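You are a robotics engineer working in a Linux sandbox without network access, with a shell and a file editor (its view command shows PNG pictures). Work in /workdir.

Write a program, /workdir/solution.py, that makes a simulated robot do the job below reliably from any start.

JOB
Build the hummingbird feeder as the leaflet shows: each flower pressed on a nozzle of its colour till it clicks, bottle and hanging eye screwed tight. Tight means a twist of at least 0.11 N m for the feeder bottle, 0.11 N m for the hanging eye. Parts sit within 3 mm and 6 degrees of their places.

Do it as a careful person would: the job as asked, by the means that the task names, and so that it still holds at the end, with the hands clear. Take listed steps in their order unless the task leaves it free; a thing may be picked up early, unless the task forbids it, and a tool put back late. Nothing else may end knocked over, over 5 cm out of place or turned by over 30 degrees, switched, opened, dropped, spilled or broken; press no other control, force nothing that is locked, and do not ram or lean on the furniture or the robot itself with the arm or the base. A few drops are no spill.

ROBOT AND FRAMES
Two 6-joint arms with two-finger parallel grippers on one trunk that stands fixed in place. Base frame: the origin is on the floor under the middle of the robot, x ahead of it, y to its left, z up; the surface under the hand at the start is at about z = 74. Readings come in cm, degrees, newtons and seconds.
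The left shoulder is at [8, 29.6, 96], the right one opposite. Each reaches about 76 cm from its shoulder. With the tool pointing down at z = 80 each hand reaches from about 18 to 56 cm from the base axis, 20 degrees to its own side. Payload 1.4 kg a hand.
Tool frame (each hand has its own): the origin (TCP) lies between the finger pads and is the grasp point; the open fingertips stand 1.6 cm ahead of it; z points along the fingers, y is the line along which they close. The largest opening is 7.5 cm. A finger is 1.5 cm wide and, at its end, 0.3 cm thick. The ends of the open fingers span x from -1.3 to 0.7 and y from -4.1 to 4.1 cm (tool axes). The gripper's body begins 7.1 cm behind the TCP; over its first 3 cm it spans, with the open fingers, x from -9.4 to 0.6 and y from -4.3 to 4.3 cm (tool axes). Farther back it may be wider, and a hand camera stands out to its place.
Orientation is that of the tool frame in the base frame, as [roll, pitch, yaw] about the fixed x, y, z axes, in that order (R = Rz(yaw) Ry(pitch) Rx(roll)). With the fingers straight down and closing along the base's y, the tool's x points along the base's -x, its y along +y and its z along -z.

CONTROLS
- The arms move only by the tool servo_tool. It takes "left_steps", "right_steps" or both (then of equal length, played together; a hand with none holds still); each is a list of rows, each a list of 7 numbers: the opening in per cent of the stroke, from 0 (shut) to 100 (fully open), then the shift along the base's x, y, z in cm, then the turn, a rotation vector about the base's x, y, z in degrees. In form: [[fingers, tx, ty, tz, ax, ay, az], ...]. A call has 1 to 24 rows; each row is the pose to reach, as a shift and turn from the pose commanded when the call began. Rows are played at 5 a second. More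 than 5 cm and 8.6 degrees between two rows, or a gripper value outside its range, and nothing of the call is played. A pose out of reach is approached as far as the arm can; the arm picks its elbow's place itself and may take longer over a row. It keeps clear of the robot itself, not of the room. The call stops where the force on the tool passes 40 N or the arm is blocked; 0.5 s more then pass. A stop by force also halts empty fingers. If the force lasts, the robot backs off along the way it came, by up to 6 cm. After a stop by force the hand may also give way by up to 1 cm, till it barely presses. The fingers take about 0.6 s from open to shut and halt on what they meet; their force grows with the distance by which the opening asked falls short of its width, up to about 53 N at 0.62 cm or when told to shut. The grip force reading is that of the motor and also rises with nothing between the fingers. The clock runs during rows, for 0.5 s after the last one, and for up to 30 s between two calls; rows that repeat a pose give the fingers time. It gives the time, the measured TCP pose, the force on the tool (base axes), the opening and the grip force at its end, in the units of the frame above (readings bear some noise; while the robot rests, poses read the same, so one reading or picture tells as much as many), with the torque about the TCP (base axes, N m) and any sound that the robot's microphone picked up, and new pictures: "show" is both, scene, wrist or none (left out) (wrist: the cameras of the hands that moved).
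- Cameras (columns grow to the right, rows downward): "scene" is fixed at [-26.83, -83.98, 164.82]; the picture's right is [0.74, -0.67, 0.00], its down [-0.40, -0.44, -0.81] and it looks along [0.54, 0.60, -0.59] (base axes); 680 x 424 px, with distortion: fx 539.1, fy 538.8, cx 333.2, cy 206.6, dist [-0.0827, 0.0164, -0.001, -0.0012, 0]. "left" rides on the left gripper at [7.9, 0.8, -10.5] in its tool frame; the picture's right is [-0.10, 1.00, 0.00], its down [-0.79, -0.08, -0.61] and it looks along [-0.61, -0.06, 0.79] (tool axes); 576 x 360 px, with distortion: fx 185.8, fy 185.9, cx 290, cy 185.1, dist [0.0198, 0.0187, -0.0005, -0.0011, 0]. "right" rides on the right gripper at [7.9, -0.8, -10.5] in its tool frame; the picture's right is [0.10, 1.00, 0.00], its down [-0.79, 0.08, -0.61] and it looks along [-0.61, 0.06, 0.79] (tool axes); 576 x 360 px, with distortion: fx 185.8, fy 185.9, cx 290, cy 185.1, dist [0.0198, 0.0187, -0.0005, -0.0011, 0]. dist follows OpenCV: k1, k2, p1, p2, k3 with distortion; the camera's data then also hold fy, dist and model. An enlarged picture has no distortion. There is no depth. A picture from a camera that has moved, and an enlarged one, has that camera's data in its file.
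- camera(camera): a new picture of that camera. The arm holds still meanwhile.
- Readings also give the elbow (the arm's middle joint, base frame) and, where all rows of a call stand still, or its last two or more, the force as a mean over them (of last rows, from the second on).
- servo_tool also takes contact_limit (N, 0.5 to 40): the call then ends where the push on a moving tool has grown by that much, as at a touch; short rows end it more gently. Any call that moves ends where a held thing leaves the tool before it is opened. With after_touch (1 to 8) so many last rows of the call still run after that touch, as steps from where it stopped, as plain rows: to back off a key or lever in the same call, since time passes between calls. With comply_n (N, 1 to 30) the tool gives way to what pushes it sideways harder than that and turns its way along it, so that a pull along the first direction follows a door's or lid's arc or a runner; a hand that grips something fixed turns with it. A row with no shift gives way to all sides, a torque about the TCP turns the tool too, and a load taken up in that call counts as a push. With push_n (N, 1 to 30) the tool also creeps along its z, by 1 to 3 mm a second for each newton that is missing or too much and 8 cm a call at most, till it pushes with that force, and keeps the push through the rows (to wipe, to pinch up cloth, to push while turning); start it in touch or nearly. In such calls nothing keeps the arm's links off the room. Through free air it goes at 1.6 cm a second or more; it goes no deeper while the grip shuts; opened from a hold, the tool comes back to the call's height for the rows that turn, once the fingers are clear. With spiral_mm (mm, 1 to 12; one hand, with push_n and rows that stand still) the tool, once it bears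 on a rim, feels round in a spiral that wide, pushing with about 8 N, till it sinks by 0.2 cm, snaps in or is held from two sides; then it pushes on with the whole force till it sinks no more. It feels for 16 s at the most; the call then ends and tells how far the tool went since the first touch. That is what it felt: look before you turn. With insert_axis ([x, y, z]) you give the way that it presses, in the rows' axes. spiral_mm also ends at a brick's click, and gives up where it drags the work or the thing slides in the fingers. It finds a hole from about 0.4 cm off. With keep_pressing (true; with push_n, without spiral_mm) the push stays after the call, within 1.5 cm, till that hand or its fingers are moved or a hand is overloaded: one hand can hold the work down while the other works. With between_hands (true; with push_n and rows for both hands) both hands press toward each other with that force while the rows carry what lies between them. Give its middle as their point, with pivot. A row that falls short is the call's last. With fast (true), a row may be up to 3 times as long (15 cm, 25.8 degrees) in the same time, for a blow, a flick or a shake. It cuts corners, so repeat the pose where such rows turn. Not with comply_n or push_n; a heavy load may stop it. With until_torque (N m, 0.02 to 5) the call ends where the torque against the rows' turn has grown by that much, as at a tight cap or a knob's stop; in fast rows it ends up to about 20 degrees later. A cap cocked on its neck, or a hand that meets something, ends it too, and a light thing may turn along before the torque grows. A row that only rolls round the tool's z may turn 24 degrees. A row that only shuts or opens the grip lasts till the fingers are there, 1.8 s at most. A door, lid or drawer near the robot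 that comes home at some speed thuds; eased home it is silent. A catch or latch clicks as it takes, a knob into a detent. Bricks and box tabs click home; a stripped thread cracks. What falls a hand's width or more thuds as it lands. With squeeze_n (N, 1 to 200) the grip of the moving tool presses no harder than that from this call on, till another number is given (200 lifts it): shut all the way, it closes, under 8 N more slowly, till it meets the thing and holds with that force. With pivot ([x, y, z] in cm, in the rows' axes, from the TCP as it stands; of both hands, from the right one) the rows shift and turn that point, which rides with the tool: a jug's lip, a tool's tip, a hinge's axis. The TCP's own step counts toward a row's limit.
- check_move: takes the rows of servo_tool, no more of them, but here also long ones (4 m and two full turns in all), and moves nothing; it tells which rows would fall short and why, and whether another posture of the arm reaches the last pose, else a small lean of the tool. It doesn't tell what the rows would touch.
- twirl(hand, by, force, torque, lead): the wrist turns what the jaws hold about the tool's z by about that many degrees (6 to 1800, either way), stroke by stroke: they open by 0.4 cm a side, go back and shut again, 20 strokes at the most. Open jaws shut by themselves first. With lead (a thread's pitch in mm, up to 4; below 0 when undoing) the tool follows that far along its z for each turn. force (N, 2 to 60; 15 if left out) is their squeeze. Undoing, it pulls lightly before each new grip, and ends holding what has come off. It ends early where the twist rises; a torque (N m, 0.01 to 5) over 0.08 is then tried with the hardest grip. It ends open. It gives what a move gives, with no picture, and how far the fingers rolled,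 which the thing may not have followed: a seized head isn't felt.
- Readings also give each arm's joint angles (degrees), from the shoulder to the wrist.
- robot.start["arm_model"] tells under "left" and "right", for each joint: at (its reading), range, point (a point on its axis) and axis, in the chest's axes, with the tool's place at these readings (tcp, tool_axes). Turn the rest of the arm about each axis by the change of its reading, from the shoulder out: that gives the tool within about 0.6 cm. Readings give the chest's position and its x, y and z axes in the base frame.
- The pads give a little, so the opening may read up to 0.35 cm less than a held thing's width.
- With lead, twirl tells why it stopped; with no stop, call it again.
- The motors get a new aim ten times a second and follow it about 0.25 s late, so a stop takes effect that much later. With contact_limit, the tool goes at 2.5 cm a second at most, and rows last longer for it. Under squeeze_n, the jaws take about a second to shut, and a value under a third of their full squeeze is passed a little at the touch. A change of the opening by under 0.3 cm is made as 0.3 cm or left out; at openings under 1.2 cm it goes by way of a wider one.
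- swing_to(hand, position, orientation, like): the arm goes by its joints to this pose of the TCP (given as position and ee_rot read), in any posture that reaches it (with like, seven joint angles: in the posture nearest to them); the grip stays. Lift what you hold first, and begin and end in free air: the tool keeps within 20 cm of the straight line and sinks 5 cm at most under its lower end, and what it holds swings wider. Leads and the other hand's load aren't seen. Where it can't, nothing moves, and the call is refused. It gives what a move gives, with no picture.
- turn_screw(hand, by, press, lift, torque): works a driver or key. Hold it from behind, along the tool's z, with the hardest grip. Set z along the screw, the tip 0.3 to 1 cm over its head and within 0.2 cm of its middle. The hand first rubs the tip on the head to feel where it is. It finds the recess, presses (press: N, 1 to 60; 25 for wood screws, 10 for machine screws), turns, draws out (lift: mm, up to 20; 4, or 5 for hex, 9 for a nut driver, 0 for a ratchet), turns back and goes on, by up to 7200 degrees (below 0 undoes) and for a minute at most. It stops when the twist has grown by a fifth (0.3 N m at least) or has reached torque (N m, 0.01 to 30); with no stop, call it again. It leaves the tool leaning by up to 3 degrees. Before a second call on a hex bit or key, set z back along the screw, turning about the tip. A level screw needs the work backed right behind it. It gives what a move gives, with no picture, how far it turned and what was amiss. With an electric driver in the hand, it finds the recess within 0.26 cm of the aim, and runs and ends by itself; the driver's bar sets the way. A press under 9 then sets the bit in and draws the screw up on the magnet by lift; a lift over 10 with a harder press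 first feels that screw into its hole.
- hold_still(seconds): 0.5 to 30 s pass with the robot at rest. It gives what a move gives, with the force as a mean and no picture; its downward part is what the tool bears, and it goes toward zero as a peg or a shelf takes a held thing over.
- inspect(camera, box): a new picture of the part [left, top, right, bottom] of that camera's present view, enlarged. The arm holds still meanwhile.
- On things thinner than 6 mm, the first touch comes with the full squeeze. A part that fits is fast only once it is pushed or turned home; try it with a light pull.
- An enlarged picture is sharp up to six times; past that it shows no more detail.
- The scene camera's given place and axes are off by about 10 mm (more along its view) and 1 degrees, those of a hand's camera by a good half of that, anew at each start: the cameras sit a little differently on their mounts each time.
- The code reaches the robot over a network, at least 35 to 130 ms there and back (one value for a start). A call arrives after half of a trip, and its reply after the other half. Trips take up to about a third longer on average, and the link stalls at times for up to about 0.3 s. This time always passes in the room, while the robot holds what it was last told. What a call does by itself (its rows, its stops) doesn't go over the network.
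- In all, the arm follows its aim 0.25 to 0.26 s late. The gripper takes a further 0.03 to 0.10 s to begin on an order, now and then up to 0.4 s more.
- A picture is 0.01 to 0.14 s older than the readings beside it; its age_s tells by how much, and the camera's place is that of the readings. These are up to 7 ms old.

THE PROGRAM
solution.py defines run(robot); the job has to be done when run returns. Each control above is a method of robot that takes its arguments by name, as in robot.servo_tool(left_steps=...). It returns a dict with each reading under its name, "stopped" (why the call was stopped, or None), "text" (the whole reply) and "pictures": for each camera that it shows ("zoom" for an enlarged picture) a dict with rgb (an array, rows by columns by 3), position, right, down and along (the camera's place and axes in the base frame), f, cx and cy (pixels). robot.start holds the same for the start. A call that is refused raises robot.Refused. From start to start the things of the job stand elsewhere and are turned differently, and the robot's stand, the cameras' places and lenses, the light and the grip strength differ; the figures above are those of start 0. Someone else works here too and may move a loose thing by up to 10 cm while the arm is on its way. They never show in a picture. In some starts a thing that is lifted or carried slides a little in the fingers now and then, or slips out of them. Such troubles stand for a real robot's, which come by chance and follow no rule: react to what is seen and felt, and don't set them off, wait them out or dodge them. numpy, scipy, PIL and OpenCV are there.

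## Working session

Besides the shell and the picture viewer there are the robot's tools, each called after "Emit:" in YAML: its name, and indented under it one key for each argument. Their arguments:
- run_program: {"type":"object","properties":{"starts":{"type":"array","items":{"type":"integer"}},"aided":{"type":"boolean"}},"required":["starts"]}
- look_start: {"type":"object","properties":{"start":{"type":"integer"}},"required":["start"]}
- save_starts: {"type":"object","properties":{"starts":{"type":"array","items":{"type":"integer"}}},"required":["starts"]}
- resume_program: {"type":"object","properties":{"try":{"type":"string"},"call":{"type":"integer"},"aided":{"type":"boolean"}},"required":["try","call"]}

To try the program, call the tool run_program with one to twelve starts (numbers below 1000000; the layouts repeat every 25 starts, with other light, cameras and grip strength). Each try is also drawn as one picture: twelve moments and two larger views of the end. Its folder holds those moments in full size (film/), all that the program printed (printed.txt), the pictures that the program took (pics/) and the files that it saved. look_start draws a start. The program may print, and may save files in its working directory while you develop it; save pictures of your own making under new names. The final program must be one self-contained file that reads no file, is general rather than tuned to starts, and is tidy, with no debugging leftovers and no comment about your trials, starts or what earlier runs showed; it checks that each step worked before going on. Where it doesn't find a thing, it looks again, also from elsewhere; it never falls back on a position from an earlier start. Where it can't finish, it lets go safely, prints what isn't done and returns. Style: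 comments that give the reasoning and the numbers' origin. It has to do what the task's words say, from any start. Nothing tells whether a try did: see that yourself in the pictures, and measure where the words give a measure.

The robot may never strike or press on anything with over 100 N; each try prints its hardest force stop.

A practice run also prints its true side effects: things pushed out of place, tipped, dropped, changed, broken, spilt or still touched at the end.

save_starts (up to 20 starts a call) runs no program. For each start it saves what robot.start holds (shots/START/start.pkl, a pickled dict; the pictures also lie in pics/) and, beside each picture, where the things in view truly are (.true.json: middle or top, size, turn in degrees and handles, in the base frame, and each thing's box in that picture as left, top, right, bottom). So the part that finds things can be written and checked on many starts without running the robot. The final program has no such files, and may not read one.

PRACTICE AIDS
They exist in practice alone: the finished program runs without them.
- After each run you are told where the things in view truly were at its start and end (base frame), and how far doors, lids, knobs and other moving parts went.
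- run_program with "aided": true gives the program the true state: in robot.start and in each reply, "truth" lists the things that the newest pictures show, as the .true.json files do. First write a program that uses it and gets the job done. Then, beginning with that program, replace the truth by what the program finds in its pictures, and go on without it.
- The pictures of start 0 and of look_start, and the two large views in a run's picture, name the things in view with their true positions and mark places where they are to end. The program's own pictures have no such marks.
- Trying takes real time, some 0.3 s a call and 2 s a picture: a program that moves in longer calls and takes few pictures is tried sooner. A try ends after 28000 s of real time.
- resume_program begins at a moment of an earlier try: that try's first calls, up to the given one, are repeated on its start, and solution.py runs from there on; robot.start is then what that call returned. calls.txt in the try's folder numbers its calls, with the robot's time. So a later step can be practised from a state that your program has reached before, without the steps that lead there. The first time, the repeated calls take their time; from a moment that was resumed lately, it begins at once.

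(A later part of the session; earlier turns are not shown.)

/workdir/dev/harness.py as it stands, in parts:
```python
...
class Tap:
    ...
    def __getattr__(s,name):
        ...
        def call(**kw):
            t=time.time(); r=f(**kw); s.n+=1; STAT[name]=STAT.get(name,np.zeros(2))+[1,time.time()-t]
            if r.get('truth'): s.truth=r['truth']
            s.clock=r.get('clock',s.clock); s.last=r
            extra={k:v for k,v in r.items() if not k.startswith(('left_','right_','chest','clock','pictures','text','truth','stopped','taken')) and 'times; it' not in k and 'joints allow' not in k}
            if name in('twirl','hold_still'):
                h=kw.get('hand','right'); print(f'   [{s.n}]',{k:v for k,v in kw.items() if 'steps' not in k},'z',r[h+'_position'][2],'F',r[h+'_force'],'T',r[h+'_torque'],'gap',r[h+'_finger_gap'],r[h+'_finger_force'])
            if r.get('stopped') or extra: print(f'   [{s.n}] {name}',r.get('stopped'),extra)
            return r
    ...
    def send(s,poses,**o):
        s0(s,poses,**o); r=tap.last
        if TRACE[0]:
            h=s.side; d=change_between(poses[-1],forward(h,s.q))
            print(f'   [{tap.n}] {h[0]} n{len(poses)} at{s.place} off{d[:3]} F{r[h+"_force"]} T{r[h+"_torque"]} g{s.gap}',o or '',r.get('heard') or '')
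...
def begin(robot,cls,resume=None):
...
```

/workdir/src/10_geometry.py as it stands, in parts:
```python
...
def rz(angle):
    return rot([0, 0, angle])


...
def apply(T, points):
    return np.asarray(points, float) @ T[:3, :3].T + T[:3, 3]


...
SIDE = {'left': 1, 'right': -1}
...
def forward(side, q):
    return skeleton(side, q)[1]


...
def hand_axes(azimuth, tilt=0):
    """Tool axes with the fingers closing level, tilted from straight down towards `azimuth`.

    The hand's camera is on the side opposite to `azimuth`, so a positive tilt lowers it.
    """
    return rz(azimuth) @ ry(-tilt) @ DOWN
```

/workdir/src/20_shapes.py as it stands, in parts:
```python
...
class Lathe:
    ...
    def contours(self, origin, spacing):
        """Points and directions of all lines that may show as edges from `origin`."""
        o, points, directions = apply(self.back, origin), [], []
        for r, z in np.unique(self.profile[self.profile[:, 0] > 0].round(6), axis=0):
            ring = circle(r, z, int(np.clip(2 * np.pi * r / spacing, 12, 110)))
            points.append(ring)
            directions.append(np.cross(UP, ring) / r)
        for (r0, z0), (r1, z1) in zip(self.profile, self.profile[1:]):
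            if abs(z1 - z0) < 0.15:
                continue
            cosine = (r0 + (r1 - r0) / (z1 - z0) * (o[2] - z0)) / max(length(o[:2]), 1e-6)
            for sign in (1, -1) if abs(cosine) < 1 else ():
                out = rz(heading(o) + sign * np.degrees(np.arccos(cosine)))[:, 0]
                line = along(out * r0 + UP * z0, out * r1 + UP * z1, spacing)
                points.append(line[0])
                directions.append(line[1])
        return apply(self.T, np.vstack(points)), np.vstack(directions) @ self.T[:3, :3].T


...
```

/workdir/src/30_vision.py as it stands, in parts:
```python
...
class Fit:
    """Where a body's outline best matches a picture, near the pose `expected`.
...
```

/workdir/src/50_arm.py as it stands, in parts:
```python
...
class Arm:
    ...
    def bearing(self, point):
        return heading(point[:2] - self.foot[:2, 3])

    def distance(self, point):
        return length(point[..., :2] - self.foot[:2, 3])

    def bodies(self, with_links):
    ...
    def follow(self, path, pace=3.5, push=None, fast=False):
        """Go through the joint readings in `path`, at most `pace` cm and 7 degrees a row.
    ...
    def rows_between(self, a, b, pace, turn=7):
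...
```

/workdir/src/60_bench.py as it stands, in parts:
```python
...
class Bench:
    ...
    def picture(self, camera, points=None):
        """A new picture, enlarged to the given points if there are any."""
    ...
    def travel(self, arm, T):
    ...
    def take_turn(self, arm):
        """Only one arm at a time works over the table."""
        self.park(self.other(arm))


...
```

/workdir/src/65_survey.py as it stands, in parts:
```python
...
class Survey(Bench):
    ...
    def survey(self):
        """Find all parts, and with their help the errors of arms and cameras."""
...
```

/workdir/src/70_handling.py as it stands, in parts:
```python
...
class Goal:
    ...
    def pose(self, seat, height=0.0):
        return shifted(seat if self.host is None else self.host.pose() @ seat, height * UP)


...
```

```bash
cd /workdir; cat > dev/sm <<'E'
#!/bin/bash
# sm RUN [from-pattern]: the steps without fits and moves
cut -c1-${3:-190} /workdir/runs/$1*/log.txt | grep -v "^      fit\|^   \[[0-9]*\] [lr] n\|^   route\|^DONE" | sed -n "/${2:-STEP}/,\$p"
E
chmod +x dev/sm; dev/sm 026_start53
```

```text
STEP finding the parts call 0 clock 0
    basin true [61.8, -6.8, 76.7] 103.0 0 err [-1.34 -0.47 -0.02] axis 0.1
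    cover true [25.2, 13.7, 74.9] 97.0 0 err [-0.65 -0.42  0.  ] axis 0.0
    hood true [58.2, -29.1, 75.7] 145.0 0 err [-1.51 -0.21 -0.  ] axis 0.1
    ant cup true [45.5, -15.5, 75.0] -95.0 0 err [-1.21 -0.22  0.01] axis 0.0
    yellow flower true [55.3, 17.5, 75.0] 125.0 0 err [-0.93 -0.67  0.05] axis 0.0
    white flower true [49.1, 18.7, 75.0] 147.0 0 err [-0.85 -0.67  0.05] axis 0.0
    yellow flower true [35.0, 26.9, 75.0] 122.0 0 err [-0.6  -0.58  0.05] axis 0.0
    white flower true [48.7, 29.5, 75.0] 0.0 0 err [-0.79 -0.72  0.05] axis 0.0
    yellow flower true [62.1, 24.2, 75.0] -54.0 0 err [-1.01 -0.84  0.05] axis 0.0
    white flower true [63.5, 31.5, 75.0] -48.0 0 err [-0.92 -0.97  0.05] axis 0.0
    bottle true [39.1, 1.2, 76.8] 7.0 90 err [-0.97 -0.32 -0.01] axis 1.4
    hanging eye true [43.4, -23.2, 74.9] 13.0 106 err [-1.22 -0.11 -0.01] axis 1.0
    dish true [52.7, -52.1, 75.4] -119.0 0 err [-1.68  0.41  0.05] axis 0.0
STEP basin call 37 clock 56.8
  [37] fetch bottle 
  [37] pick left bottle slant71 tilt28 at[38  1 77]
  [43] close_on left bottle slant71 tilt28 at[38  1 77] gap 5.47
  [48] carry left  q[-67  71  48  -6   5   3] tilt68 slid[ 0.08 -0.01 -0.01 -0.1   0.02  0.28]
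  [55] set_down left   
  [55] pick right basin slant30 tilt30 at[60 -7 78]
basin: the basin is not where it was
  [62] recover 
  [63] pick right basin slant30 tilt30 at[57  1 79]
  [69] close_on right basin slant30 tilt30 at[57  1 79] gap 3.26
  [73] carry right  q[ 42  11 137  -2   2   3] tilt31 slid[-0.26 -0.01  0.17  0.1   0.27 -0.06]
  [80] set_down right  
STEP cover call 80 clock 131.2
  [80] pick right cover slant-0 tilt0 at[24 13 76]
  [86] close_on right cover slant-0 tilt0 at[24 13 76] gap 4.49
  [90] carry right  q[ 43  27 102  45   0   4] tilt1 slid[-0.08 -0.01  0.01  0.07  0.17  0.  ]
  [102] align right    off[0.05 0.01 3.43] err[-0.05  0.02  0.05] tilt0
  [103] thread_on right   off[-0.11 -0.09  1.8 ]
  [110] height_of right cover 0.14 err[-0.06  0.08  0.16] tilt0
STEP yellow flower 1 call 110 clock 163.7
  [110] pick left yellow flower slant-0 tilt0 at[34 26 77]
  [120] close_on left yellow flower slant-0 tilt0 at[34 26 77] gap 2.96
  [124] carry left  q[-53  50  69  62   0 -40] tilt0 slid[ 0.04  0.02  0.03  0.22 -0.75 -0.51]
  [133] align left    off[ 0.05 -0.    1.35] err[ 0.06 -0.14 -0.03] tilt1
  [134] thread_on left   off[-0.2   0.09 -0.03]
   [135] servo_tool None {'heard': 'snap'}
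  [135] press left True F[-3.7, 4.7, 14.2]
  [141] height_of left yellow flower 0.04 err[ 0.13 -0.22  0.07] tilt0
STEP yellow flower 2 call 141 clock 210.6
  [141] pick left yellow flower slant10 tilt10 at[54 17 76]
  [149] close_on left yellow flower slant10 tilt10 at[54 17 76] gap 2.96
  [153] carry left  q[-56  61  47  62   0   4] tilt10 slid[-0.02  0.02  0.09  0.1  -0.02 -0.01]
  [175] align left    off[ 0.04 -0.02  1.58] err[-0.19  0.08  0.07] tilt0
   [176] servo_tool None {'heard': 'snap'}
  [176] thread_on left   off[-0.18  0.22 -0.06]
  [176] press left True F[3.6, -5.7, 7.9]
  [182] height_of left yellow flower 0.08 err[-0.16  0.15  0.18] tilt0
STEP yellow flower 3 call 182 clock 261.8
  [182] pick left yellow flower slant-10 tilt10 at[61 23 77]
  [191] close_on left yellow flower slant-10 tilt10 at[61 23 77] gap 2.92
  [195] carry left  q[-56  63  45  83  -7  31] tilt12 slid[ 0.03  0.03  0.18 -1.26 -2.87 -1.02]
  [208] align left    off[-0.02  0.01  1.5 ] err[0.13 0.15 0.03] tilt3
   [209] servo_tool None {'heard': 'snap'}
  [209] thread_on left   off[ 0.01 -0.02 -0.05]
  [209] press left True F[-2.2, 2.1, 7.2]
  [215] height_of left yellow flower 0.23 err[0.11 0.02 0.27] tilt0
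STEP white flower 1 call 215 clock 303.6
  [215] pick left white flower slant-0 tilt0 at[48 29 76]
  [223] close_on left white flower slant-0 tilt0 at[48 29 77] gap 2.96
  [227] carry left  q[-53  46  75  60  -1  21] tilt0 slid[-0.06  0.02  0.15 -0.3  -0.29 -0.61]
  [246] align left    off[0.02 0.01 1.53] err[ 0.06 -0.09  0.03] tilt1
   [247] servo_tool None {'heard': 'snap'}
  [247] thread_on left   off[-0.22  0.26  0.01]
  [247] press left True F[0.6, -1.4, 8.3]
  [253] height_of left white flower 0.18 err[0.08 0.03 0.17] tilt0
STEP white flower 2 call 253 clock 350.5
  [253] pick left white flower slant-0 tilt0 at[48 18 77]
  [260] close_on left white flower slant-0 tilt0 at[48 18 77] gap 2.96
  [264] carry left  q[-63  67  35  79   0 -23] tilt1 slid[-0.03  0.02  0.09  0.65 -0.4  -0.08]
  [277] align left    off[ 0.03 -0.02  1.38] err[-0.08  0.2   0.08] tilt1
   [278] servo_tool None {'heard': 'snap'}
  [278] thread_on left   off[-0.09 -0.05 -0.07]
  [278] press left True F[-2.3, 6.6, 5.0]
  [284] height_of left white flower 0.13 err[-0.03  0.26  0.22] tilt0
STEP white flower 3 call 284 clock 390.2
  [284] pick left white flower slant20 tilt20 at[62 31 76]
white flower 3: the fingers met something beside the white flower
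  [301] recover 
  [305] pick left white flower slant20 tilt20 at[62 31 76]
  [312] close_on left white flower slant20 tilt20 at[62 31 76] gap 2.96
  [316] carry left  q[-52  43  81  38   6  15] tilt21 slid[-0.21  0.03  0.28  1.19 -0.8   0.18]
  [328] align left    off[ 0.02 -0.    1.61] err[-0.29  0.07  0.07] tilt1
   [329] servo_tool None {'heard': 'snap'}
  [329] thread_on left   off[-0.38  0.46 -0.03]
  [329] press left True F[1.1, -2.0, 8.1]
  [335] height_of left white flower -0.11 err[-0.12 -0.23 -0.06] tilt0
STEP bottle call 335 clock 452.4
  [335] pick right bottle slant-0 tilt0 at[ 34 -36  84]
  [344] close_on right bottle slant-0 tilt0 at[ 34 -36  84] gap 5.44
  [349] carry right  q[ 51  11 107  59   0 101] tilt1 slid[-0.05 -0.06  0.02  1.07 -0.13  0.01]
  [357] align right   off[-0.01  0.03  0.79] err[-0.   -0.04 -0.09] tilt0
  [367] stroke right basin  push10 [0.08, 0.04, 0.1, 0.07, 0.09, 0.04] z89.40 217/0
  [367] regrip right bottle
  [373] close_on right bottle slant0 tilt0 at[30 -8 89] gap 5.47
  [381] stroke right basin  push10 [0.03, 0.08, 0.08, 0.06, 0.02] z88.94 427/0
  [381] regrip right bottle
  [387] close_on right bottle slant0 tilt0 at[30 -9 89] gap 5.51
  [395] stroke right basin  push10 [-0.02, 0.04, 0.08, 0.02, 0.07] z88.70 637/0
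  [395] regrip right bottle
  [401] close_on right bottle slant0 tilt0 at[29 -9 89] gap 5.47
  [410] stroke right basin  push10 [0.06, 0.07, 0.05, 0.09, 0.06, 0.07] z88.47 854/0
  [410] regrip right bottle
  [416] close_on right bottle slant0 tilt0 at[29 -9 89] gap 5.47
  [425] stroke right basin  push18 [0.05, 0.22, 0.26, 0.29, 0.21, 0.2] z88.57 1078/0
twist 0.15 push 18
  [430] height_of right bottle -0.08 err[-0.   -0.02 -0.08] tilt0
STEP hood call 430 clock 609.8
  [430] pick right hood slant-0 tilt0 at[ 57 -29  78]
hood: the right hand did not get where it should
  [432] recover 
  [433] pick right hood slant20 tilt20 at[ 63 -31  78]
hood: the right hand did not get where it should
  [434] recover 
  [435] pick right hood slant-0 tilt0 at[ 58 -30  78]
  [447] close_on right hood slant-0 tilt0 at[ 58 -30  78] gap 2.69
  [451] carry right  q[ 41  15  85  77   0 -32] tilt2 slid[ 0.15 -0.   -0.03  0.37 -0.28  0.  ]
  [462] align right    off[ 0.05 -0.04  6.88] err[-0.17  0.27 -0.07] tilt0
  [463] thread_on right   off[-0.08 -0.02  3.64]
  [470] height_of right hood 0.08 err[-0.15  0.17  0.03] tilt0
STEP ant cup call 470 clock 664.5
  [470] pick right ant cup slant-0 tilt0 at[ 44 -16  76]
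  [478] close_on right ant cup slant-0 tilt0 at[ 44 -16  76] gap 4.45
  [482] carry right  q[45 17 82 78  1 -1] tilt1 slid[ 0.02 -0.    0.04  0.06 -1.22 -0.  ]
  [495] align right    off[ 0.06 -0.04  3.47] err[-0.09  0.19 -0.08] tilt2
  [496] thread_on right   off[-0.01 -0.04  2.02]
  [503] height_of right ant cup 0.09 err[-0.11  0.29  0.03] tilt0
STEP hanging eye call 503 clock 700.1
  [503] pick right hanging eye slant69 tilt38 at[ 42 -23  76]
  [513] close_on right hanging eye slant69 tilt38 at[ 42 -23  76] gap 2.52
  [518] carry right  q[ 41 -42 156  -4   8   1] tilt66 slid[ 0.2  -0.    0.06  0.74 -0.1  -1.6 ]
  [531] align right   off[-0.02  0.06  0.76] err[-0.04  0.41 -0.15] tilt5
   [534] servo_tool None {'heard': 'thud'}
hanging eye: the hanging eye is not on the feeder
  [538] recover 
  [543] pick right hanging eye slant-58 tilt48 at[52 11 76]
hanging eye: the hanging eye is not where it was
  [546] recover 
  [552] pick right hanging eye slant-58 tilt48 at[53 11 76]
hanging eye: the hanging eye is not where it was
  [555] recover 
  [568] fetch hanging eye 
  [568] pick left hanging eye slant-116 tilt10 at[52  8 76]
hanging eye: the hanging eye is not where it was
  [573] recover 
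  [578] pick right hanging eye slant-57 tilt48 at[53 10 76]
hanging eye: the hanging eye is not where it was
  [583] recover 
  [596] pick left hanging eye slant86 tilt20 at[52  8 76]
hanging eye: the hanging eye is not where it was
  [601] recover 
  [606] pick right hanging eye slant-62 tilt44 at[53 10 76]
hanging eye: the hanging eye is not where it was
  [611] recover 
  [615] pick right hanging eye slant-62 tilt44 at[52 11 76]
hanging eye: the hanging eye is not where it was
END left: ['hanging eye'] calls 619 clock 870.4
stat {'route': [60.0, 6.0], 'servo_tool': [362.0, 1170.0], 'inspect': [174.0, 185.0], 'fit': [1883.0, 73.0], 'camera': [83.0, 66.0]} real 1533
```

```bash
cd /workdir; dev/sm 026_start60 "STEP basin" 150 | grep -v "close_on\|carry"; echo; dev/sm 026_start51 "STEP basin" 150| grep -v "close_on\|carry"; grep -A12 "STEP hood" runs/026_start53/log.txt | cut -c1-220
```

```text
STEP basin call 37 clock 56.5
  [37] pick left basin slant0 tilt0 at[33  1 79]
  [54] set_down left  
STEP cover call 54 clock 80.1
  [54] pick left cover slant30 tilt30 at[62  6 76]
cover: the fingers met something beside the cover
  [59] recover 
  [63] pick left cover slant38 tilt38 at[62  6 76]
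  [83] align left    off[ 0.   -0.05  3.54] err[0.01 0.15 0.06] tilt0
  [84] thread_on left   off[-0.17  0.11  1.69]
  [91] height_of left cover 0.15 err[-0.01  0.15  0.17] tilt0
STEP yellow flower 1 call 91 clock 124.8
  [91] pick left yellow flower slant-0 tilt0 at[50 41 77]
  [121] align left    off[-0.02  0.    1.46] err[-0.07  0.08  0.01] tilt0
  [122] thread_on left   off[-0.18  0.1  -0.07]
  [126] press left False F[2.2, -2.6, 30.9]
  [132] height_of left yellow flower 0.07 err[-0.11  0.08  0.13] tilt0
flower False 0.06895523875480991
STEP yellow flower 2 call 132 clock 182.3
  [132] pick left yellow flower slant-0 tilt0 at[55 32 77]
   [133] servo_tool None {'left hand out of reach, approached as far as the arm can': "row 15 (row 15: the arm can't take that pose from this posture;
yellow flower 2: the left hand did not get where it should
  [133] recover 
  [134] pick left yellow flower slant-0 tilt0 at[55 32 77]
  [164] align left    off[0.07 0.03 1.53] err[-0.02 -0.09  0.06] tilt1
  [165] thread_on left   off[-0.2   0.24  0.06]
  [169] press left False F[0.5, -0.8, 30.0]
  [175] height_of left yellow flower 0.04 err[ 0.12 -0.09  0.06] tilt0
flower False 0.03582490813773609
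STEP yellow flower 3 call 175 clock 232.7
  [175] pick left yellow flower slant20 tilt20 at[57 18 76]
yellow flower 3: the fingers met something beside the yellow flower
  [192] recover 
  [196] pick left yellow flower slant0 tilt0 at[58 18 76]
   [197] servo_tool None {'left hand out of reach, approached as far as the arm can': "row 21 (row 21: the arm can't take that pose from this posture;
yellow flower 3: the yellow flower is not where its grasp was planned
  [199] recover 
  [200] pick left yellow flower slant20 tilt20 at[57 18 76]
  [238] align left    off[-0.02  0.    1.56] err[0.06 0.25 0.02] tilt0
  [250] align left    off[0.05 0.08 1.45] err[0.03 0.22 0.01] tilt0
  [268] align left    off[0.16 0.04 1.29] err[0.04 0.18 0.15] tilt0
  [269] thread_on left   off[-0.15  0.72 -0.06]
   [271] servo_tool None {'left hand out of reach, approached as far as the arm can': "row 5 (row 5: the arm would meet the robot's body; short by 0.7
   [272] servo_tool None {'left hand out of reach, approached as far as the arm can': "row 1 (row 1: the arm would meet the robot's body; short by 0.4
   [273] servo_tool None {'left hand out of reach, approached as far as the arm can': "row 1 (row 1: the arm would meet the robot's body; short by 0.4
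  [273] press left False F[0.2, 0.4, 19.2]
yellow flower 3: the yellow flower is not on the feeder
  [279] recover 
  [280] fetch yellow flower 
yellow flower 3: the yellow flower is out of reach
  [280] recover 
  [281] fetch yellow flower 
yellow flower 3: the yellow flower is out of reach
  [281] recover 
  [282] fetch yellow flower 
yellow flower 3: the yellow flower is out of reach
  [282] recover 
  [283] fetch yellow flower 
yellow flower 3: the yellow flower is out of reach
  [283] recover 
  [284] fetch yellow flower 
yellow flower 3: the yellow flower is out of reach
END left: ['yellow flower 3', 'white flower 1', 'white flower 2', 'white flower 3', 'bottle', 'hood', 'ant cup', 'hanging eye'] calls 285 clock 363.5
stat {'route': [23.0, 1.0], 'servo_tool': [173.0, 461.0], 'inspect': [74.0, 73.0], 'fit': [576.0, 28.0], 'camera': [38.0, 37.0]} real 619

STEP basin call 37 clock 54.7
  [37] fetch bottle 
  [37] pick right bottle slant-41 tilt48 at[36 -5 77]
  [55] set_down right   
  [55] pick right basin slant-20 tilt20 at[61 -9 79]
basin: the basin is not where its grasp was planned
  [58] recover 
  [59] pick right basin slant30 tilt30 at[61 -9 78]
basin: the basin is not where it was
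  [65] recover 
  [66] pick right basin slant30 tilt30 at[61 -9 79]
  [85] set_down right  
STEP cover call 85 clock 134.3
  [85] pick left cover slant-20 tilt20 at[63 14 76]
  [109] align left    off[ 0.09 -0.01  3.31] err[-0.11 -0.01  0.03] tilt0
  [110] thread_on left   off[-0.05 -0.01  1.82]
  [117] height_of left cover 0.13 err[-0.05  0.01  0.15] tilt0
STEP yellow flower 1 call 117 clock 183.5
  [117] pick left yellow flower slant0 tilt0 at[35 10 77]
  [140] align left    off[0.04 0.02 1.46] err[-0.08 -0.07 -0.1 ] tilt1
  [141] thread_on left   off[-0.13  0.09 -0.09]
   [142] servo_tool None {'heard': 'snap'}
  [142] press left True F[-2.0, 4.8, 15.8]
  [148] height_of left yellow flower 0.01 err[-0.01  0.07  0.05] tilt0
STEP yellow flower 2 call 148 clock 221.7
  [148] pick left yellow flower slant0 tilt0 at[52  7 77]
  [166] align left    off[ 0.03 -0.09  1.44] err[ 0.15 -0.08  0.1 ] tilt0
  [167] thread_on left   off[-0.01 -0.11  0.12]
   [168] servo_tool None {'heard': 'snap'}
  [168] press left True F[1.5, -1.2, 15.5]
  [174] height_of left yellow flower 0.03 err[ 0.03 -0.13  0.09] tilt0
STEP yellow flower 3 call 174 clock 253.9
  [174] pick left yellow flower slant20 tilt20 at[62 34 76]
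  [197] align left    off[-0.04 -0.03  1.4 ] err[ 0.07  0.06 -0.05] tilt0
   [198] servo_tool None {'heard': 'snap'}
  [198] thread_on left   off[-0.09  0.15 -0.08]
  [198] press left True F[1.6, -1.3, 6.8]
  [204] height_of left yellow flower 0.08 err[ 0.07 -0.01  0.13] tilt0
STEP white flower 1 call 204 clock 300.3
  [204] pick left white flower slant-0 tilt0 at[50 16 77]
white flower 1: the white flower does not sit in the left hand as it did
  [219] recover 
  [220] put_away left
  [230] set_down left   
  [230] pick left white flower slant-0 tilt0 at[40 18 77]
white flower 1: the white flower does not sit in the left hand as it did
  [240] recover 
  [241] put_away left
  [250] set_down left   
  [250] pick left white flower slant-0 tilt0 at[40 32 77]
white flower 1: the white flower does not sit in the left hand as it did
  [261] recover 
  [262] put_away left
  [271] set_down left   
  [271] pick left white flower slant-0 tilt0 at[42 26 77]
white flower 1: the white flower does not sit in the left hand as it did
  [279] recover 
  [280] put_away left
white flower 1: the white flower does not sit in the left hand as it did
  [283] recover 
  [284] put_away left
white flower 1: the white flower does not sit in the left hand as it did
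  [287] recover 
  [288] put_away left
white flower 1: the white flower does not sit in the left hand as it did
  [291] recover 
  [292] put_away left
white flower 1: the white flower does not sit in the left hand as it did
END left: ['white flower 1', 'white flower 2', 'white flower 3', 'bottle', 'hood', 'ant cup', 'hanging eye'] calls 296 clock 420.8
stat {'route': [39.0, 3.0], 'servo_tool': [174.0, 474.0], 'inspect': [88.0, 81.0], 'fit': [444.0, 20.0], 'camera': [34.0, 30.0]} real 623
STEP hood call 430 clock 609.8
  [430] pick right hood slant-0 tilt0 at[ 57 -29  78]
   route [4.5 2.  2.  0. ] 0.4 (31, [[28, -5, 93], [26, 0, 97], [35, -1, 95], [43, -6, 93], [50, -12, 89], [55, -21, 85], [57, -29, 81]])
   [432] r n32 at[ 59.33 -29.43  82.07] off[ 2.89 -0.01  2.2 ] F[-12.1, 2.3, 2.1] T[-0.14, -0.71, -0.03] g4.18  
hood: the right hand did not get where it should
  [432] recover 
      fit[433] right hood n155 q0.00 s0.2 d[ 0.01 -0.03  0.02 -0.02 -0.02  0.01] sd[0.15 0.16 0.16] -> [0.15 0.14 0.15]
      fit[433] right hood n128 q0.19 s0.3 d[-1.45  1.6   0.03 -0.   -0.03 -0.  ] sd[10.   10.01  0.17] -> [0.08 0.06 0.14]
  [433] pick right hood slant20 tilt20 at[ 63 -31  78]
   [434] r n10 at[ 60.58 -30.43  78.65] off[-1.91  0.11 -2.6 ] F[10.7, 0.0, 0.7] T[0.04, 0.05, -0.03] g4.18  
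hood: the right hand did not get where it should
  [434] recover 
      fit[435] right hood n158 q0.02 s0.5 d[-0.    0.08  0.    0.02  0.   -0.01] sd[0.18 0.17 0.15] -> [0.1  0.08 0.14]
```

```bash
cd /workdir; L=runs/026_start60/log.txt; grep -E "^   \[(5[5-9]|12[1-7]|133|18[0-9]|19[0-2]|26[89]|27[0-3])\]" $L | cut -c1-330; echo; grep -E "^   \[(13[3-6])\] l" runs/026_start53/log.txt | cut -c1-200
```

```text
   [55] l n15 at[60.97  6.47 79.  ] off[ 0.1  -0.11  0.7 ] F[9.1, -5.3, 0.9] T[0.08, 0.07, 0.03] g6.01  
   [57] l n4 at[61.27  6.1  79.65] off[0.22 0.12 0.64] F[8.8, -3.5, 0.2] T[0.03, 0.1, -0.06] g6.01  
   [58] l n5 at[61.16  6.3  79.16] off[0.16 0.23 0.42] F[-8.6, 4.3, 0.2] T[-0.01, -0.03, -0.03] g6.01  
   [59] l n5 at[62.22  5.74 76.85] off[0.46 0.02 1.34] F[0.3, 0.8, 1.6] T[0.05, 0.03, -0.01] g6.01  
   [122] l n12 at[32.29 -7.93 79.81] off[ 1.67 -0.31  3.05] F[-4.1, 7.2, 4.9] T[-0.1, 0.03, -0.04] g2.95  
   [123] l n8 at[32.22 -7.97 79.68] off[ 2.17 -1.1   5.92] F[0.8, -1.6, 13.9] T[-0.08, 0.09, -0.02] g2.95  
   [124] l n6 at[32.2  -7.95 79.56] off[ 2.49 -1.66  7.71] F[0.4, 0.4, 20.1] T[-0.05, 0.08, -0.04] g2.95  
   [125] l n6 at[32.09 -7.83 79.23] off[ 2.76 -2.2   9.25] F[4.0, -2.0, 25.6] T[0.01, 0.01, -0.03] g2.95  
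   [126] l n6 at[32.03 -7.81 78.92] off[ 3.12 -2.9  10.78] F[2.2, -2.6, 30.9] T[0.01, 0.06, -0.02] g2.95  
   [127] l n5 at[32.25 -7.97 79.63] off[1.63 0.18 1.05] F[7.2, -7.9, 1.0] T[-0.04, 0.02, -0.03] g2.95  
   [133] servo_tool None {'left hand out of reach, approached as far as the arm can': "row 15 (row 15: the arm can't take that pose from this posture; short by 2.1 cm and 0.0 degrees)"}
   [133] l n17 at[55.56 25.82 80.95] off[ 1.59 -5.15  2.79] F[-0.4, -0.3, 1.4] T[0.04, -0.05, 0.06] g4.66  
   [180] l n5 at[56.89 18.62 79.57] off[0.79 1.54 1.25] F[-5.8, 2.4, -0.2] T[0.0, 0.03, -0.03] g4.64  
   [181] l n5 at[57.34 18.5  80.23] off[1.19 1.42 1.92] F[3.4, 0.3, 0.9] T[0.05, 0.06, -0.05] g4.64  
   [183] l n5 at[57.34 18.63 80.03] off[1.24 1.54 1.92] F[-0.9, 1.8, -0.3] T[0.0, 0.08, -0.03] g4.64  
   [184] l n5 at[57.08 18.59 79.73] off[0.98 1.52 1.65] F[-12.9, 2.9, 0.0] T[-0.01, -0.04, -0.07] g4.64  
   [185] l n5 at[57.07 18.69 79.78] off[0.92 1.61 1.66] F[-6.4, 1.3, 0.3] T[-0.01, 0.03, -0.07] g4.64  
   [186] l n5 at[57.13 18.57 79.81] off[0.94 1.54 1.71] F[-9.2, 2.6, -0.2] T[-0.01, 0.06, -0.07] g4.64  
   [188] l n5 at[57.5  18.42 80.07] off[1.27 1.41 1.97] F[0.4, 0.5, 1.3] T[0.03, 0.06, -0.05] g4.64  
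   [189] l n5 at[57.06 18.54 79.68] off[0.87 1.49 1.57] F[-0.8, 1.0, 0.3] T[-0.01, 0.06, -0.01] g4.64  
   [190] l n5 at[57.01 18.69 79.74] off[0.88 1.61 1.68] F[-7.9, 2.1, 0.0] T[-0.03, 0.09, -0.06] g4.64  
   [191] l n5 at[57.14 18.35 79.79] off[1.03 1.27 1.81] F[-8.2, 2.4, -0.2] T[-0.06, 0.01, -0.06] g4.64  
   [192] l n5 at[57.86 18.1  76.94] off[1.44 1.2  2.23] F[1.4, 0.1, 1.2] T[-0.02, 0.03, -0.03] g4.64  
   [269] l n12 at[24.07 -7.8  79.79] off[ 1.97 -1.53  3.16] F[0.4, -0.6, 7.1] T[0.01, 0.02, 0.01] g2.93  
   [270] l n10 at[23.98 -7.63 79.63] off[ 3.09 -4.46  5.29] F[0.7, -1.6, 15.2] T[-0.11, -0.02, 0.02] g2.93  
   [271] servo_tool None {'left hand out of reach, approached as far as the arm can': "row 5 (row 5: the arm would meet the robot's body; short by 0.7 cm and 1.0 degrees)"}
   [271] l n6 at[23.89 -7.53 79.58] off[ 3.63 -6.04  6.57] F[-0.9, 0.1, 19.1] T[-0.15, 0.0, 0.01] g2.93  
   [272] servo_tool None {'left hand out of reach, approached as far as the arm can': "row 1 (row 1: the arm would meet the robot's body; short by 0.4 cm and 1.0 degrees)"}
   [272] l n6 at[23.9  -7.53 79.58] off[ 4.29 -7.76  7.78] F[-1.5, 0.2, 18.8] T[-0.22, -0.01, 0.03] g2.93  
   [273] servo_tool None {'left hand out of reach, approached as far as the arm can': "row 1 (row 1: the arm would meet the robot's body; short by 0.4 cm and 1.0 degrees)"}
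   [273] l n6 at[23.9  -7.53 79.58] off[ 4.96 -9.52  8.87] F[0.2, 0.4, 19.2] T[-0.24, -0.01, 0.03] g2.93  

   [134] l n11 at[32.61 -3.34 79.56] off[ 0.93 -0.3   1.85] F[-3.5, 4.8, 6.7] T[-0.09, 0.03, -0.06] g2.96  
   [135] l n7 at[32.52 -3.4  79.36] off[ 1.9  -0.61  4.31] F[-3.7, 4.7, 14.2] T[-0.24, -0.1, -0.05] g2.96  snap
   [136] l n3 at[32.67 -3.53 79.57] off[0.56 0.37 0.31] F[-1.7, 4.7, 0.7] T[0.04, -0.03, -0.04] g2.96  
```

```bash
cd /workdir; dev/ov 026_start51 4 400 215-219 228-230 60-65 197 >/dev/null; cp pics/a.png pics/b.png; dev/ov 026_start53 4 400 433-436 519-531 536 546
```

```text
12 
```

View /workdir/pics/a.png

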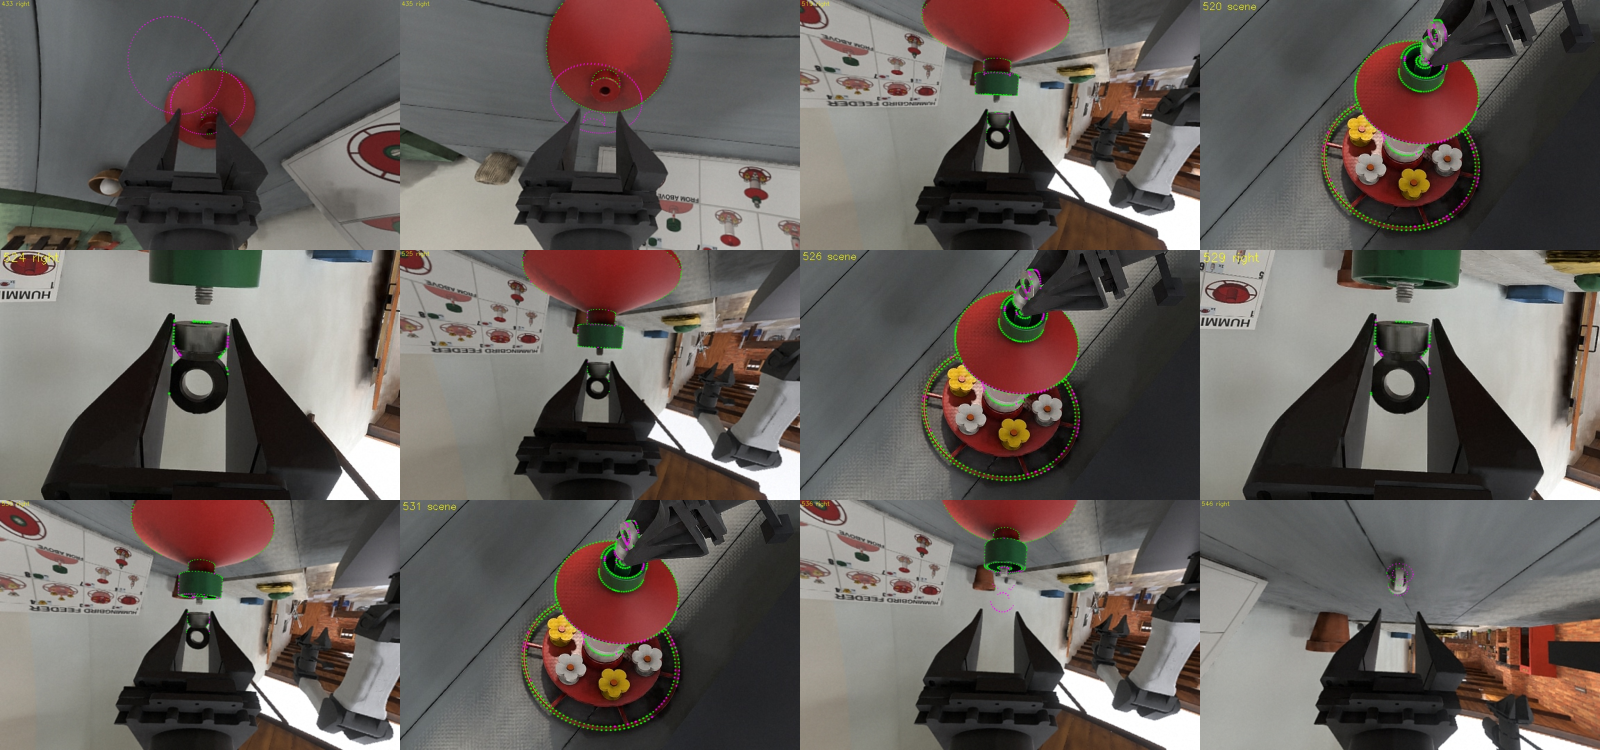

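View /workdir/pics/b.png

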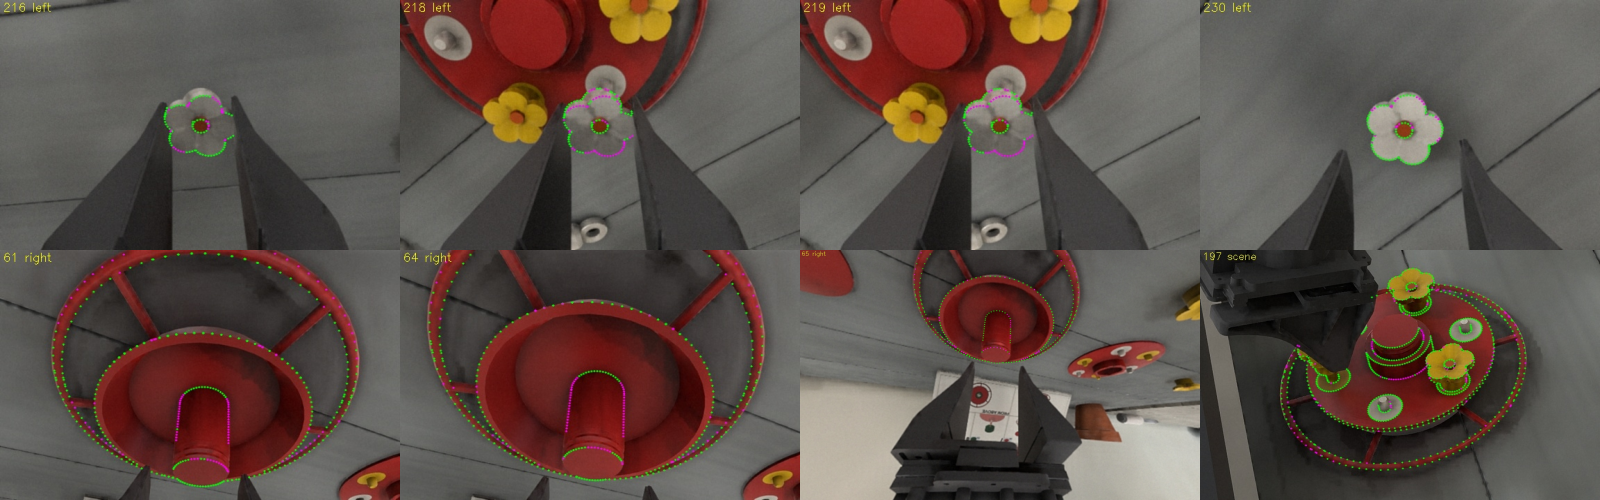

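```bash
cd /workdir; grep -h "truth:\|^rel\|snap" runs/011*/log.txt runs/012*/log.txt | cut -c1-260 | sed 's/feeder //g' | head -30; sed -n 120,127p runs/026_start60/calls.txt | cut -c1-250; grep -E "fit\[(61|64|65)\]" runs/026_start51/log.txt | cut -c1-200
```

```text
   truth: white flower [32.9, 17.4, 75.0] y-37.0 t0; white flower [28.8, 37.2, 78.3] y98.0 t1; white flower [67.6, 35.3, 75.0] y25.0 t0
rel [0.09 0.09 1.66] tilt 0.5358705431262121
rel [0.04 0.04 1.45]
rel [0.03 0.03 1.46]
   truth: cover [30.6, -4.4, 77.5] y50.0 t0; white flower [32.9, 17.4, 75.0] y-37.0 t0; white flower [28.9, 0.1, 79.3] y-22.0 t1; white flower [67.6, 35.3, 75.0] y25.0 t0
rel [0.01 0.11 0.45]
   truth: cover [30.5, -4.5, 77.5] y50.0 t0; white flower [32.9, 17.4, 75.0] y-37.0 t0; white flower [28.8, 0.1, 78.3] y-22.0 t1; white flower [67.6, 35.3, 75.0] y25.0 t0
rel [-0.05 -0.03  0.29]
   truth: cover [30.6, -4.5, 77.5] y51.0 t0; white flower [32.9, 17.4, 75.0] y-37.0 t0; white flower [28.8, 0.0, 78.2] y-22.0 t1; white flower [67.6, 35.3, 75.0] y25.0 t0
   [98] servo_tool None {'heard': 'snap'}
rel [-0.04 -0.02  0.08]
   truth: cover [30.6, -4.5, 77.5] y51.0 t0; white flower [32.9, 17.4, 75.0] y-37.0 t0; white flower [28.8, 0.1, 78.1] y-22.0 t0; white flower [67.6, 35.3, 75.0] y25.0 t0
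rel [-0.04 -0.    0.01]
   truth: cover [30.6, -4.5, 77.5] y51.0 t0; white flower [32.9, 17.4, 75.0] y-37.0 t0; white flower [28.8, 0.1, 78.0] y-22.0 t0; white flower [67.6, 35.3, 75.0] y25.0 t0
rel [-0.07 -0.   -0.54]
   truth: cover [30.6, -4.5, 77.5] y51.0 t0; white flower [32.9, 17.4, 75.0] y-37.0 t0; white flower [28.8, 0.1, 78.0] y-22.0 t0; white flower [67.6, 35.3, 75.0] y25.0 t0
   truth: basin [30.5, -4.4, 76.7] y-60.0 t0; cover [30.5, -4.5, 77.5] y51.0 t0; white flower [32.9, 17.4, 75.0] y-37.0 t0; white flower [28.8, 0.1, 78.0] y-22.0 t0; white flower [67.6, 35.3, 75.0] y25.0 t0
120 165.9 s camera
121 166.2 s inspect
122 169.5 s servo_tool
123 171.7 s servo_tool
124 173.4 s servo_tool
125 175.2 s servo_tool
126 177.0 s servo_tool
127 178.6 s servo_tool
      fit[61] right basin n406 q0.71 s2.9 d[ 0.21  0.32  0.07 -0.28  0.17  0.05] sd[0.15 0.15 0.17] -> [0.01 0.   0.01]
      fit[64] right basin n362 q0.72 s4.5 d[ 0.08 -0.24 -0.07 -0.07  0.14 -0.04] sd[0.08 0.06 0.07] -> [0.01 0.   0.01]
      fit[65] right basin n403 q0.81 s4.5 d[ 0.08 -0.26 -0.08 -0.08  0.09 -0.04] sd[0.08 0.06 0.08] -> [0.01 0.01 0.01]
```

```bash
cd /workdir; sed -i 's/np.unique(self.profile\[self.profile\[:, 0\] > 0\].round(6), axis=0)/np.unique(self.profile[self.profile[:, 0] > 0.01].round(6), axis=0)/' src/20_shapes.py
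cat > dev/x11.py <<'E'
def experiment(robot):
    job,tap=begin(robot,Assembly); TRACE[0]=VERBOSE[0]=False
    job.survey(); R=[]; Fr=[]
    for arm,thing in ((job.left,job.cover),(job.right,job.hood)):
        job.take_turn(arm); b=arm.bearing(thing.place); r=arm.distance(thing.place)
        tilt=float(np.clip((r-42)*1.6,0,35))
        T=pose(thing.place+[0,0,9]-rz(b)[:,0]*2,hand_axes(b,tilt)); job.travel(arm,T); q0=arm.q.copy()
        for j in range(6):
            for s in (1,-1,1,-1):
                e=np.eye(6)[j]*s; arm.follow([q0-3*e,q0],2)
                v=job.picture(arm.camera,apply(thing.pose(),thing.part.skin)); f=Fit(v,thing.part.solids,thing.about,thing.pose(),np.diag([.5,.5,.5,1.5,1.5,1.5 if thing.part.period else .1])**2,job.bodies(arm.camera,[thing]))
                R.append(dict(side=arm.side,j=j,s=s,q=arm.q,way=arm.way.copy(),mid=apply(f.T,thing.about),T=f.T,C=v.T,quality=f.quality,cmd=arm.command,F=tap.last[arm.side+'_force'],Tq=tap.last[arm.side+'_torque']))
        for r,z,tilt in ((24,90,-10),(32,90,0),(40,88,0),(46,86,5),(52,86,20),(58,86,35),(63,85,48),(34,99,0),(34,92,60)):
            b=-8*SIDE[arm.side]; T=pose(arm.foot[:3,3]*[1,1,0]+rz(b)@[r,0,z],hand_axes(b,tilt))
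            try: job.travel(arm,T)
            except Trouble as e: print(r,e); continue
            mid=arm.command; d=np.array([3,2.5,-2.5,2.5,-2.5,2.5])
            for s in (1,-1,1,-1):
                arm.send(arm.rows_between(arm.command,mid+s*d,1.5)); arm.send([forward(arm.side,arm.command)])
                Fr.append(dict(side=arm.side,r=r,s=s,q=arm.q,lag=arm.command-arm.q,F=tap.last[arm.side+'_force'],Tq=tap.last[arm.side+'_torque']))
            arm.aim=arm.q
    pickle.dump((R,Fr),open('bl.pkl','wb'))
E
dev/mk x11.py
```

```text
(no output)
```

Emit:
run_program:
  starts: [60,51,55]

```text
start 60: the program ran to its end; ended at 75 s after 49 calls; force stops 0; side effects: none; picture: runs/027_start60/film.png
truly, at the start (base frame, cm): feeder basin middle [34.2, 1.1, 76.7], turned -49.0 degrees; feeder cover middle [63.6, 5.3, 74.9], turned 80.0 degrees; rain hood middle [63.2, -15.2, 75.7], turned -91.0 degrees; ant cup middle [42.8, -22.2, 75.0], turned -12.0 degrees; yellow feeder flower middle [58.8, 18.0, 75.0], turned -136.0 degrees; white feeder flower middle [32.9, 17.4, 75.0], turned -37.0 degrees; yellow feeder flower middle [56.0, 31.7, 75.0], turned 20.0 degrees; white feeder flower middle [28.5, 37.0, 75.0], turned 98.0 degrees; yellow feeder flower middle [50.8, 41.0, 75.0], turned -179.0 degrees; white feeder flower middle [67.6, 35.3, 75.0], turned 25.0 degrees; feeder bottle middle [38.5, -34.3, 76.8], turned 39.0 degrees; hanging eye middle [51.7, -10.0, 74.9], turned -126.0 degrees; table football ball middle [63.6, -29.8, 76.3], turned 59.0 degrees; small wooden dish middle [63.8, -30.2, 75.4], turned -109.0 degrees
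truly, at the end (base frame, cm): feeder basin middle [34.2, 1.1, 76.7], turned -49.0 degrees; feeder cover middle [63.6, 5.3, 74.9], turned 80.0 degrees; rain hood middle [63.2, -15.2, 75.7], turned -91.0 degrees; ant cup middle [42.8, -22.2, 75.0], turned -12.0 degrees; yellow feeder flower middle [58.8, 18.0, 75.0], turned -136.0 degrees; white feeder flower middle [32.9, 17.4, 75.0], turned -37.0 degrees; yellow feeder flower middle [56.0, 31.7, 75.0], turned 20.0 degrees; white feeder flower middle [28.5, 37.0, 75.0], turned 98.0 degrees; yellow feeder flower middle [50.8, 41.0, 75.0], turned -179.0 degrees; white feeder flower middle [67.6, 35.3, 75.0], turned 25.0 degrees; feeder bottle middle [38.5, -34.3, 76.8], turned 39.0 degrees; hanging eye middle [51.7, -10.0, 74.9], turned -126.0 degrees; leaflet middle [84.6, 0.5, 87.3], turned -86.0 degrees; table football ball middle [63.6, -29.8, 76.3], turned 59.0 degrees; small wooden dish middle [63.8, -30.2, 75.4], turned -109.0 degrees; corner post middle [40.3, -84.4, 80.3], turned 0.0 degrees
Traceback (most recent call last):
  File "solution.py", line 2031, in run
    try: experiment(robot)
         ~~~~~~~~~~^^^^^^^
  File "solution.py", line 2108, in experiment
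    R.append(dict(side=arm.side,j=j,s=s,q=arm.q,way=arm.way.copy(),mid=apply(f.T,thing.about),T=f.T,C=v.T,quality=f.quality,cmd=arm.command,F=tap.last[arm.side+'_force'],Tq=tap.last[arm.side+'_torque']))
                                                                                                                                              ~~~~~~~~^^^^^^^^^^^^^^^^^^^
KeyError: 'left_force'

start 51: the program ran to its end; ended at 62 s after 40 calls; force stops 0; side effects: none; picture: runs/027_start51/film.png
truly, at the start (base frame, cm): feeder basin middle [62.2, -7.7, 76.7], turned -106.0 degrees; feeder cover middle [63.9, 15.2, 74.9], turned 158.0 degrees; rain hood middle [61.2, -27.7, 75.7], turned -99.0 degrees; ant cup middle [45.8, -34.8, 75.0], turned -55.0 degrees; yellow feeder flower middle [35.8, 11.2, 75.0], turned -41.0 degrees; white feeder flower middle [50.1, 17.3, 75.0], turned -37.0 degrees; yellow feeder flower middle [52.2, 8.2, 75.0], turned 4.0 degrees; white feeder flower middle [55.3, 32.7, 75.0], turned -81.0 degrees; yellow feeder flower middle [62.6, 35.7, 75.0], turned 91.0 degrees; white feeder flower middle [53.9, 42.4, 75.0], turned 50.0 degrees; feeder bottle middle [37.6, -3.7, 76.8], turned -157.0 degrees; hanging eye middle [45.3, -15.1, 74.9], turned 149.0 degrees
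truly, at the end (base frame, cm): feeder basin middle [62.2, -7.7, 76.7], turned -106.0 degrees; feeder cover middle [63.9, 15.2, 74.9], turned 158.0 degrees; rain hood middle [61.2, -27.7, 75.7], turned -99.0 degrees; ant cup middle [45.8, -34.8, 75.0], turned -55.0 degrees; yellow feeder flower middle [35.8, 11.2, 75.0], turned -41.0 degrees; white feeder flower middle [50.1, 17.3, 75.0], turned -37.0 degrees; yellow feeder flower middle [52.2, 8.2, 75.0], turned 4.0 degrees; white feeder flower middle [55.3, 32.7, 75.0], turned -81.0 degrees; yellow feeder flower middle [62.6, 35.7, 75.0], turned 91.0 degrees; white feeder flower middle [53.9, 42.4, 75.0], turned 50.0 degrees; feeder bottle middle [37.6, -3.7, 76.8], turned -157.0 degrees; hanging eye middle [45.3, -15.1, 74.9], turned 149.0 degrees; leaflet middle [91.4, 5.0, 87.3], turned -90.0 degrees; clay plant pot middle [92.0, 47.0, 81.0], turned -90.0 degrees
Traceback (most recent call last):
  File "solution.py", line 2031, in run
    try: experiment(robot)
         ~~~~~~~~~~^^^^^^^
  File "solution.py", line 2108, in experiment
    R.append(dict(side=arm.side,j=j,s=s,q=arm.q,way=arm.way.copy(),mid=apply(f.T,thing.about),T=f.T,C=v.T,quality=f.quality,cmd=arm.command,F=tap.last[arm.side+'_force'],Tq=tap.last[arm.side+'_torque']))
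                                                                                                                                              ~~~~~~~~^^^^^^^^^^^^^^^^^^^
KeyError: 'left_force'

start 55: the program ran to its end; ended at 73 s after 40 calls; force stops 0; side effects: none; picture: runs/027_start55/film.png
truly, at the start (base frame, cm): feeder basin middle [61.2, -4.2, 76.7], turned 86.0 degrees; feeder cover middle [53.9, 34.1, 74.9], turned 80.0 degrees; rain hood middle [59.6, -23.8, 75.7], turned -88.0 degrees; ant cup middle [30.5, -40.3, 75.0], turned -118.0 degrees; yellow feeder flower middle [35.4, 11.4, 75.0], turned -21.0 degrees; white feeder flower middle [29.4, 40.2, 75.0], turned -134.0 degrees; yellow feeder flower middle [37.5, 34.5, 75.0], turned 133.0 degrees; white feeder flower middle [49.5, 52.0, 75.0], turned -120.0 degrees; yellow feeder flower middle [48.8, 21.1, 75.0], turned -90.0 degrees; feeder bottle middle [43.0, 7.3, 76.8], turned 145.0 degrees; hanging eye middle [45.3, -11.4, 74.9], turned 129.0 degrees; table football ball middle [54.6, -37.1, 76.3], turned 80.0 degrees; small wooden dish middle [54.9, -37.5, 75.4], turned -89.0 degrees
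truly, at the end (base frame, cm): feeder basin middle [61.2, -4.2, 76.7], turned 86.0 degrees; feeder cover middle [53.9, 34.1, 74.9], turned 80.0 degrees; rain hood middle [59.6, -23.8, 75.7], turned -88.0 degrees; ant cup middle [30.5, -40.3, 75.0], turned -118.0 degrees; yellow feeder flower middle [35.4, 11.4, 75.0], turned -21.0 degrees; white feeder flower middle [29.4, 40.2, 75.0], turned -134.0 degrees; yellow feeder flower middle [37.5, 34.5, 75.0], turned 133.0 degrees; white feeder flower middle [49.5, 52.0, 75.0], turned -120.0 degrees; yellow feeder flower middle [48.8, 21.1, 75.0], turned -90.0 degrees; white feeder flower middle [64.3, 17.9, 75.0], turned -41.0 degrees; feeder bottle middle [43.0, 7.3, 76.8], turned 145.0 degrees; leaflet middle [84.4, 13.3, 87.3], turned -94.0 degrees; clay plant pot middle [87.0, 52.0, 81.0], turned -90.0 degrees; corner post middle [40.3, -84.4, 80.3], turned 0.0 degrees
Traceback (most recent call last):
  File "solution.py", line 2031, in run
    try: experiment(robot)
         ~~~~~~~~~~^^^^^^^
  File "solution.py", line 2108, in experiment
    R.append(dict(side=arm.side,j=j,s=s,q=arm.q,way=arm.way.copy(),mid=apply(f.T,thing.about),T=f.T,C=v.T,quality=f.quality,cmd=arm.command,F=tap.last[arm.side+'_force'],Tq=tap.last[arm.side+'_torque']))
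                                                                                                                                              ~~~~~~~~^^^^^^^^^^^^^^^^^^^
KeyError: 'left_force'
```

```bash
cd /workdir; sed -i "s/s.clock=r.get('clock',s.clock); s.last=r/s.clock=r.get('clock',s.clock); s.last=r if 'left_force' in r or 'right_force' in r else s.last/" dev/harness.py; dev/mk x11.py; grep -c "s.last=r if" solution.py
```

```text
1
```

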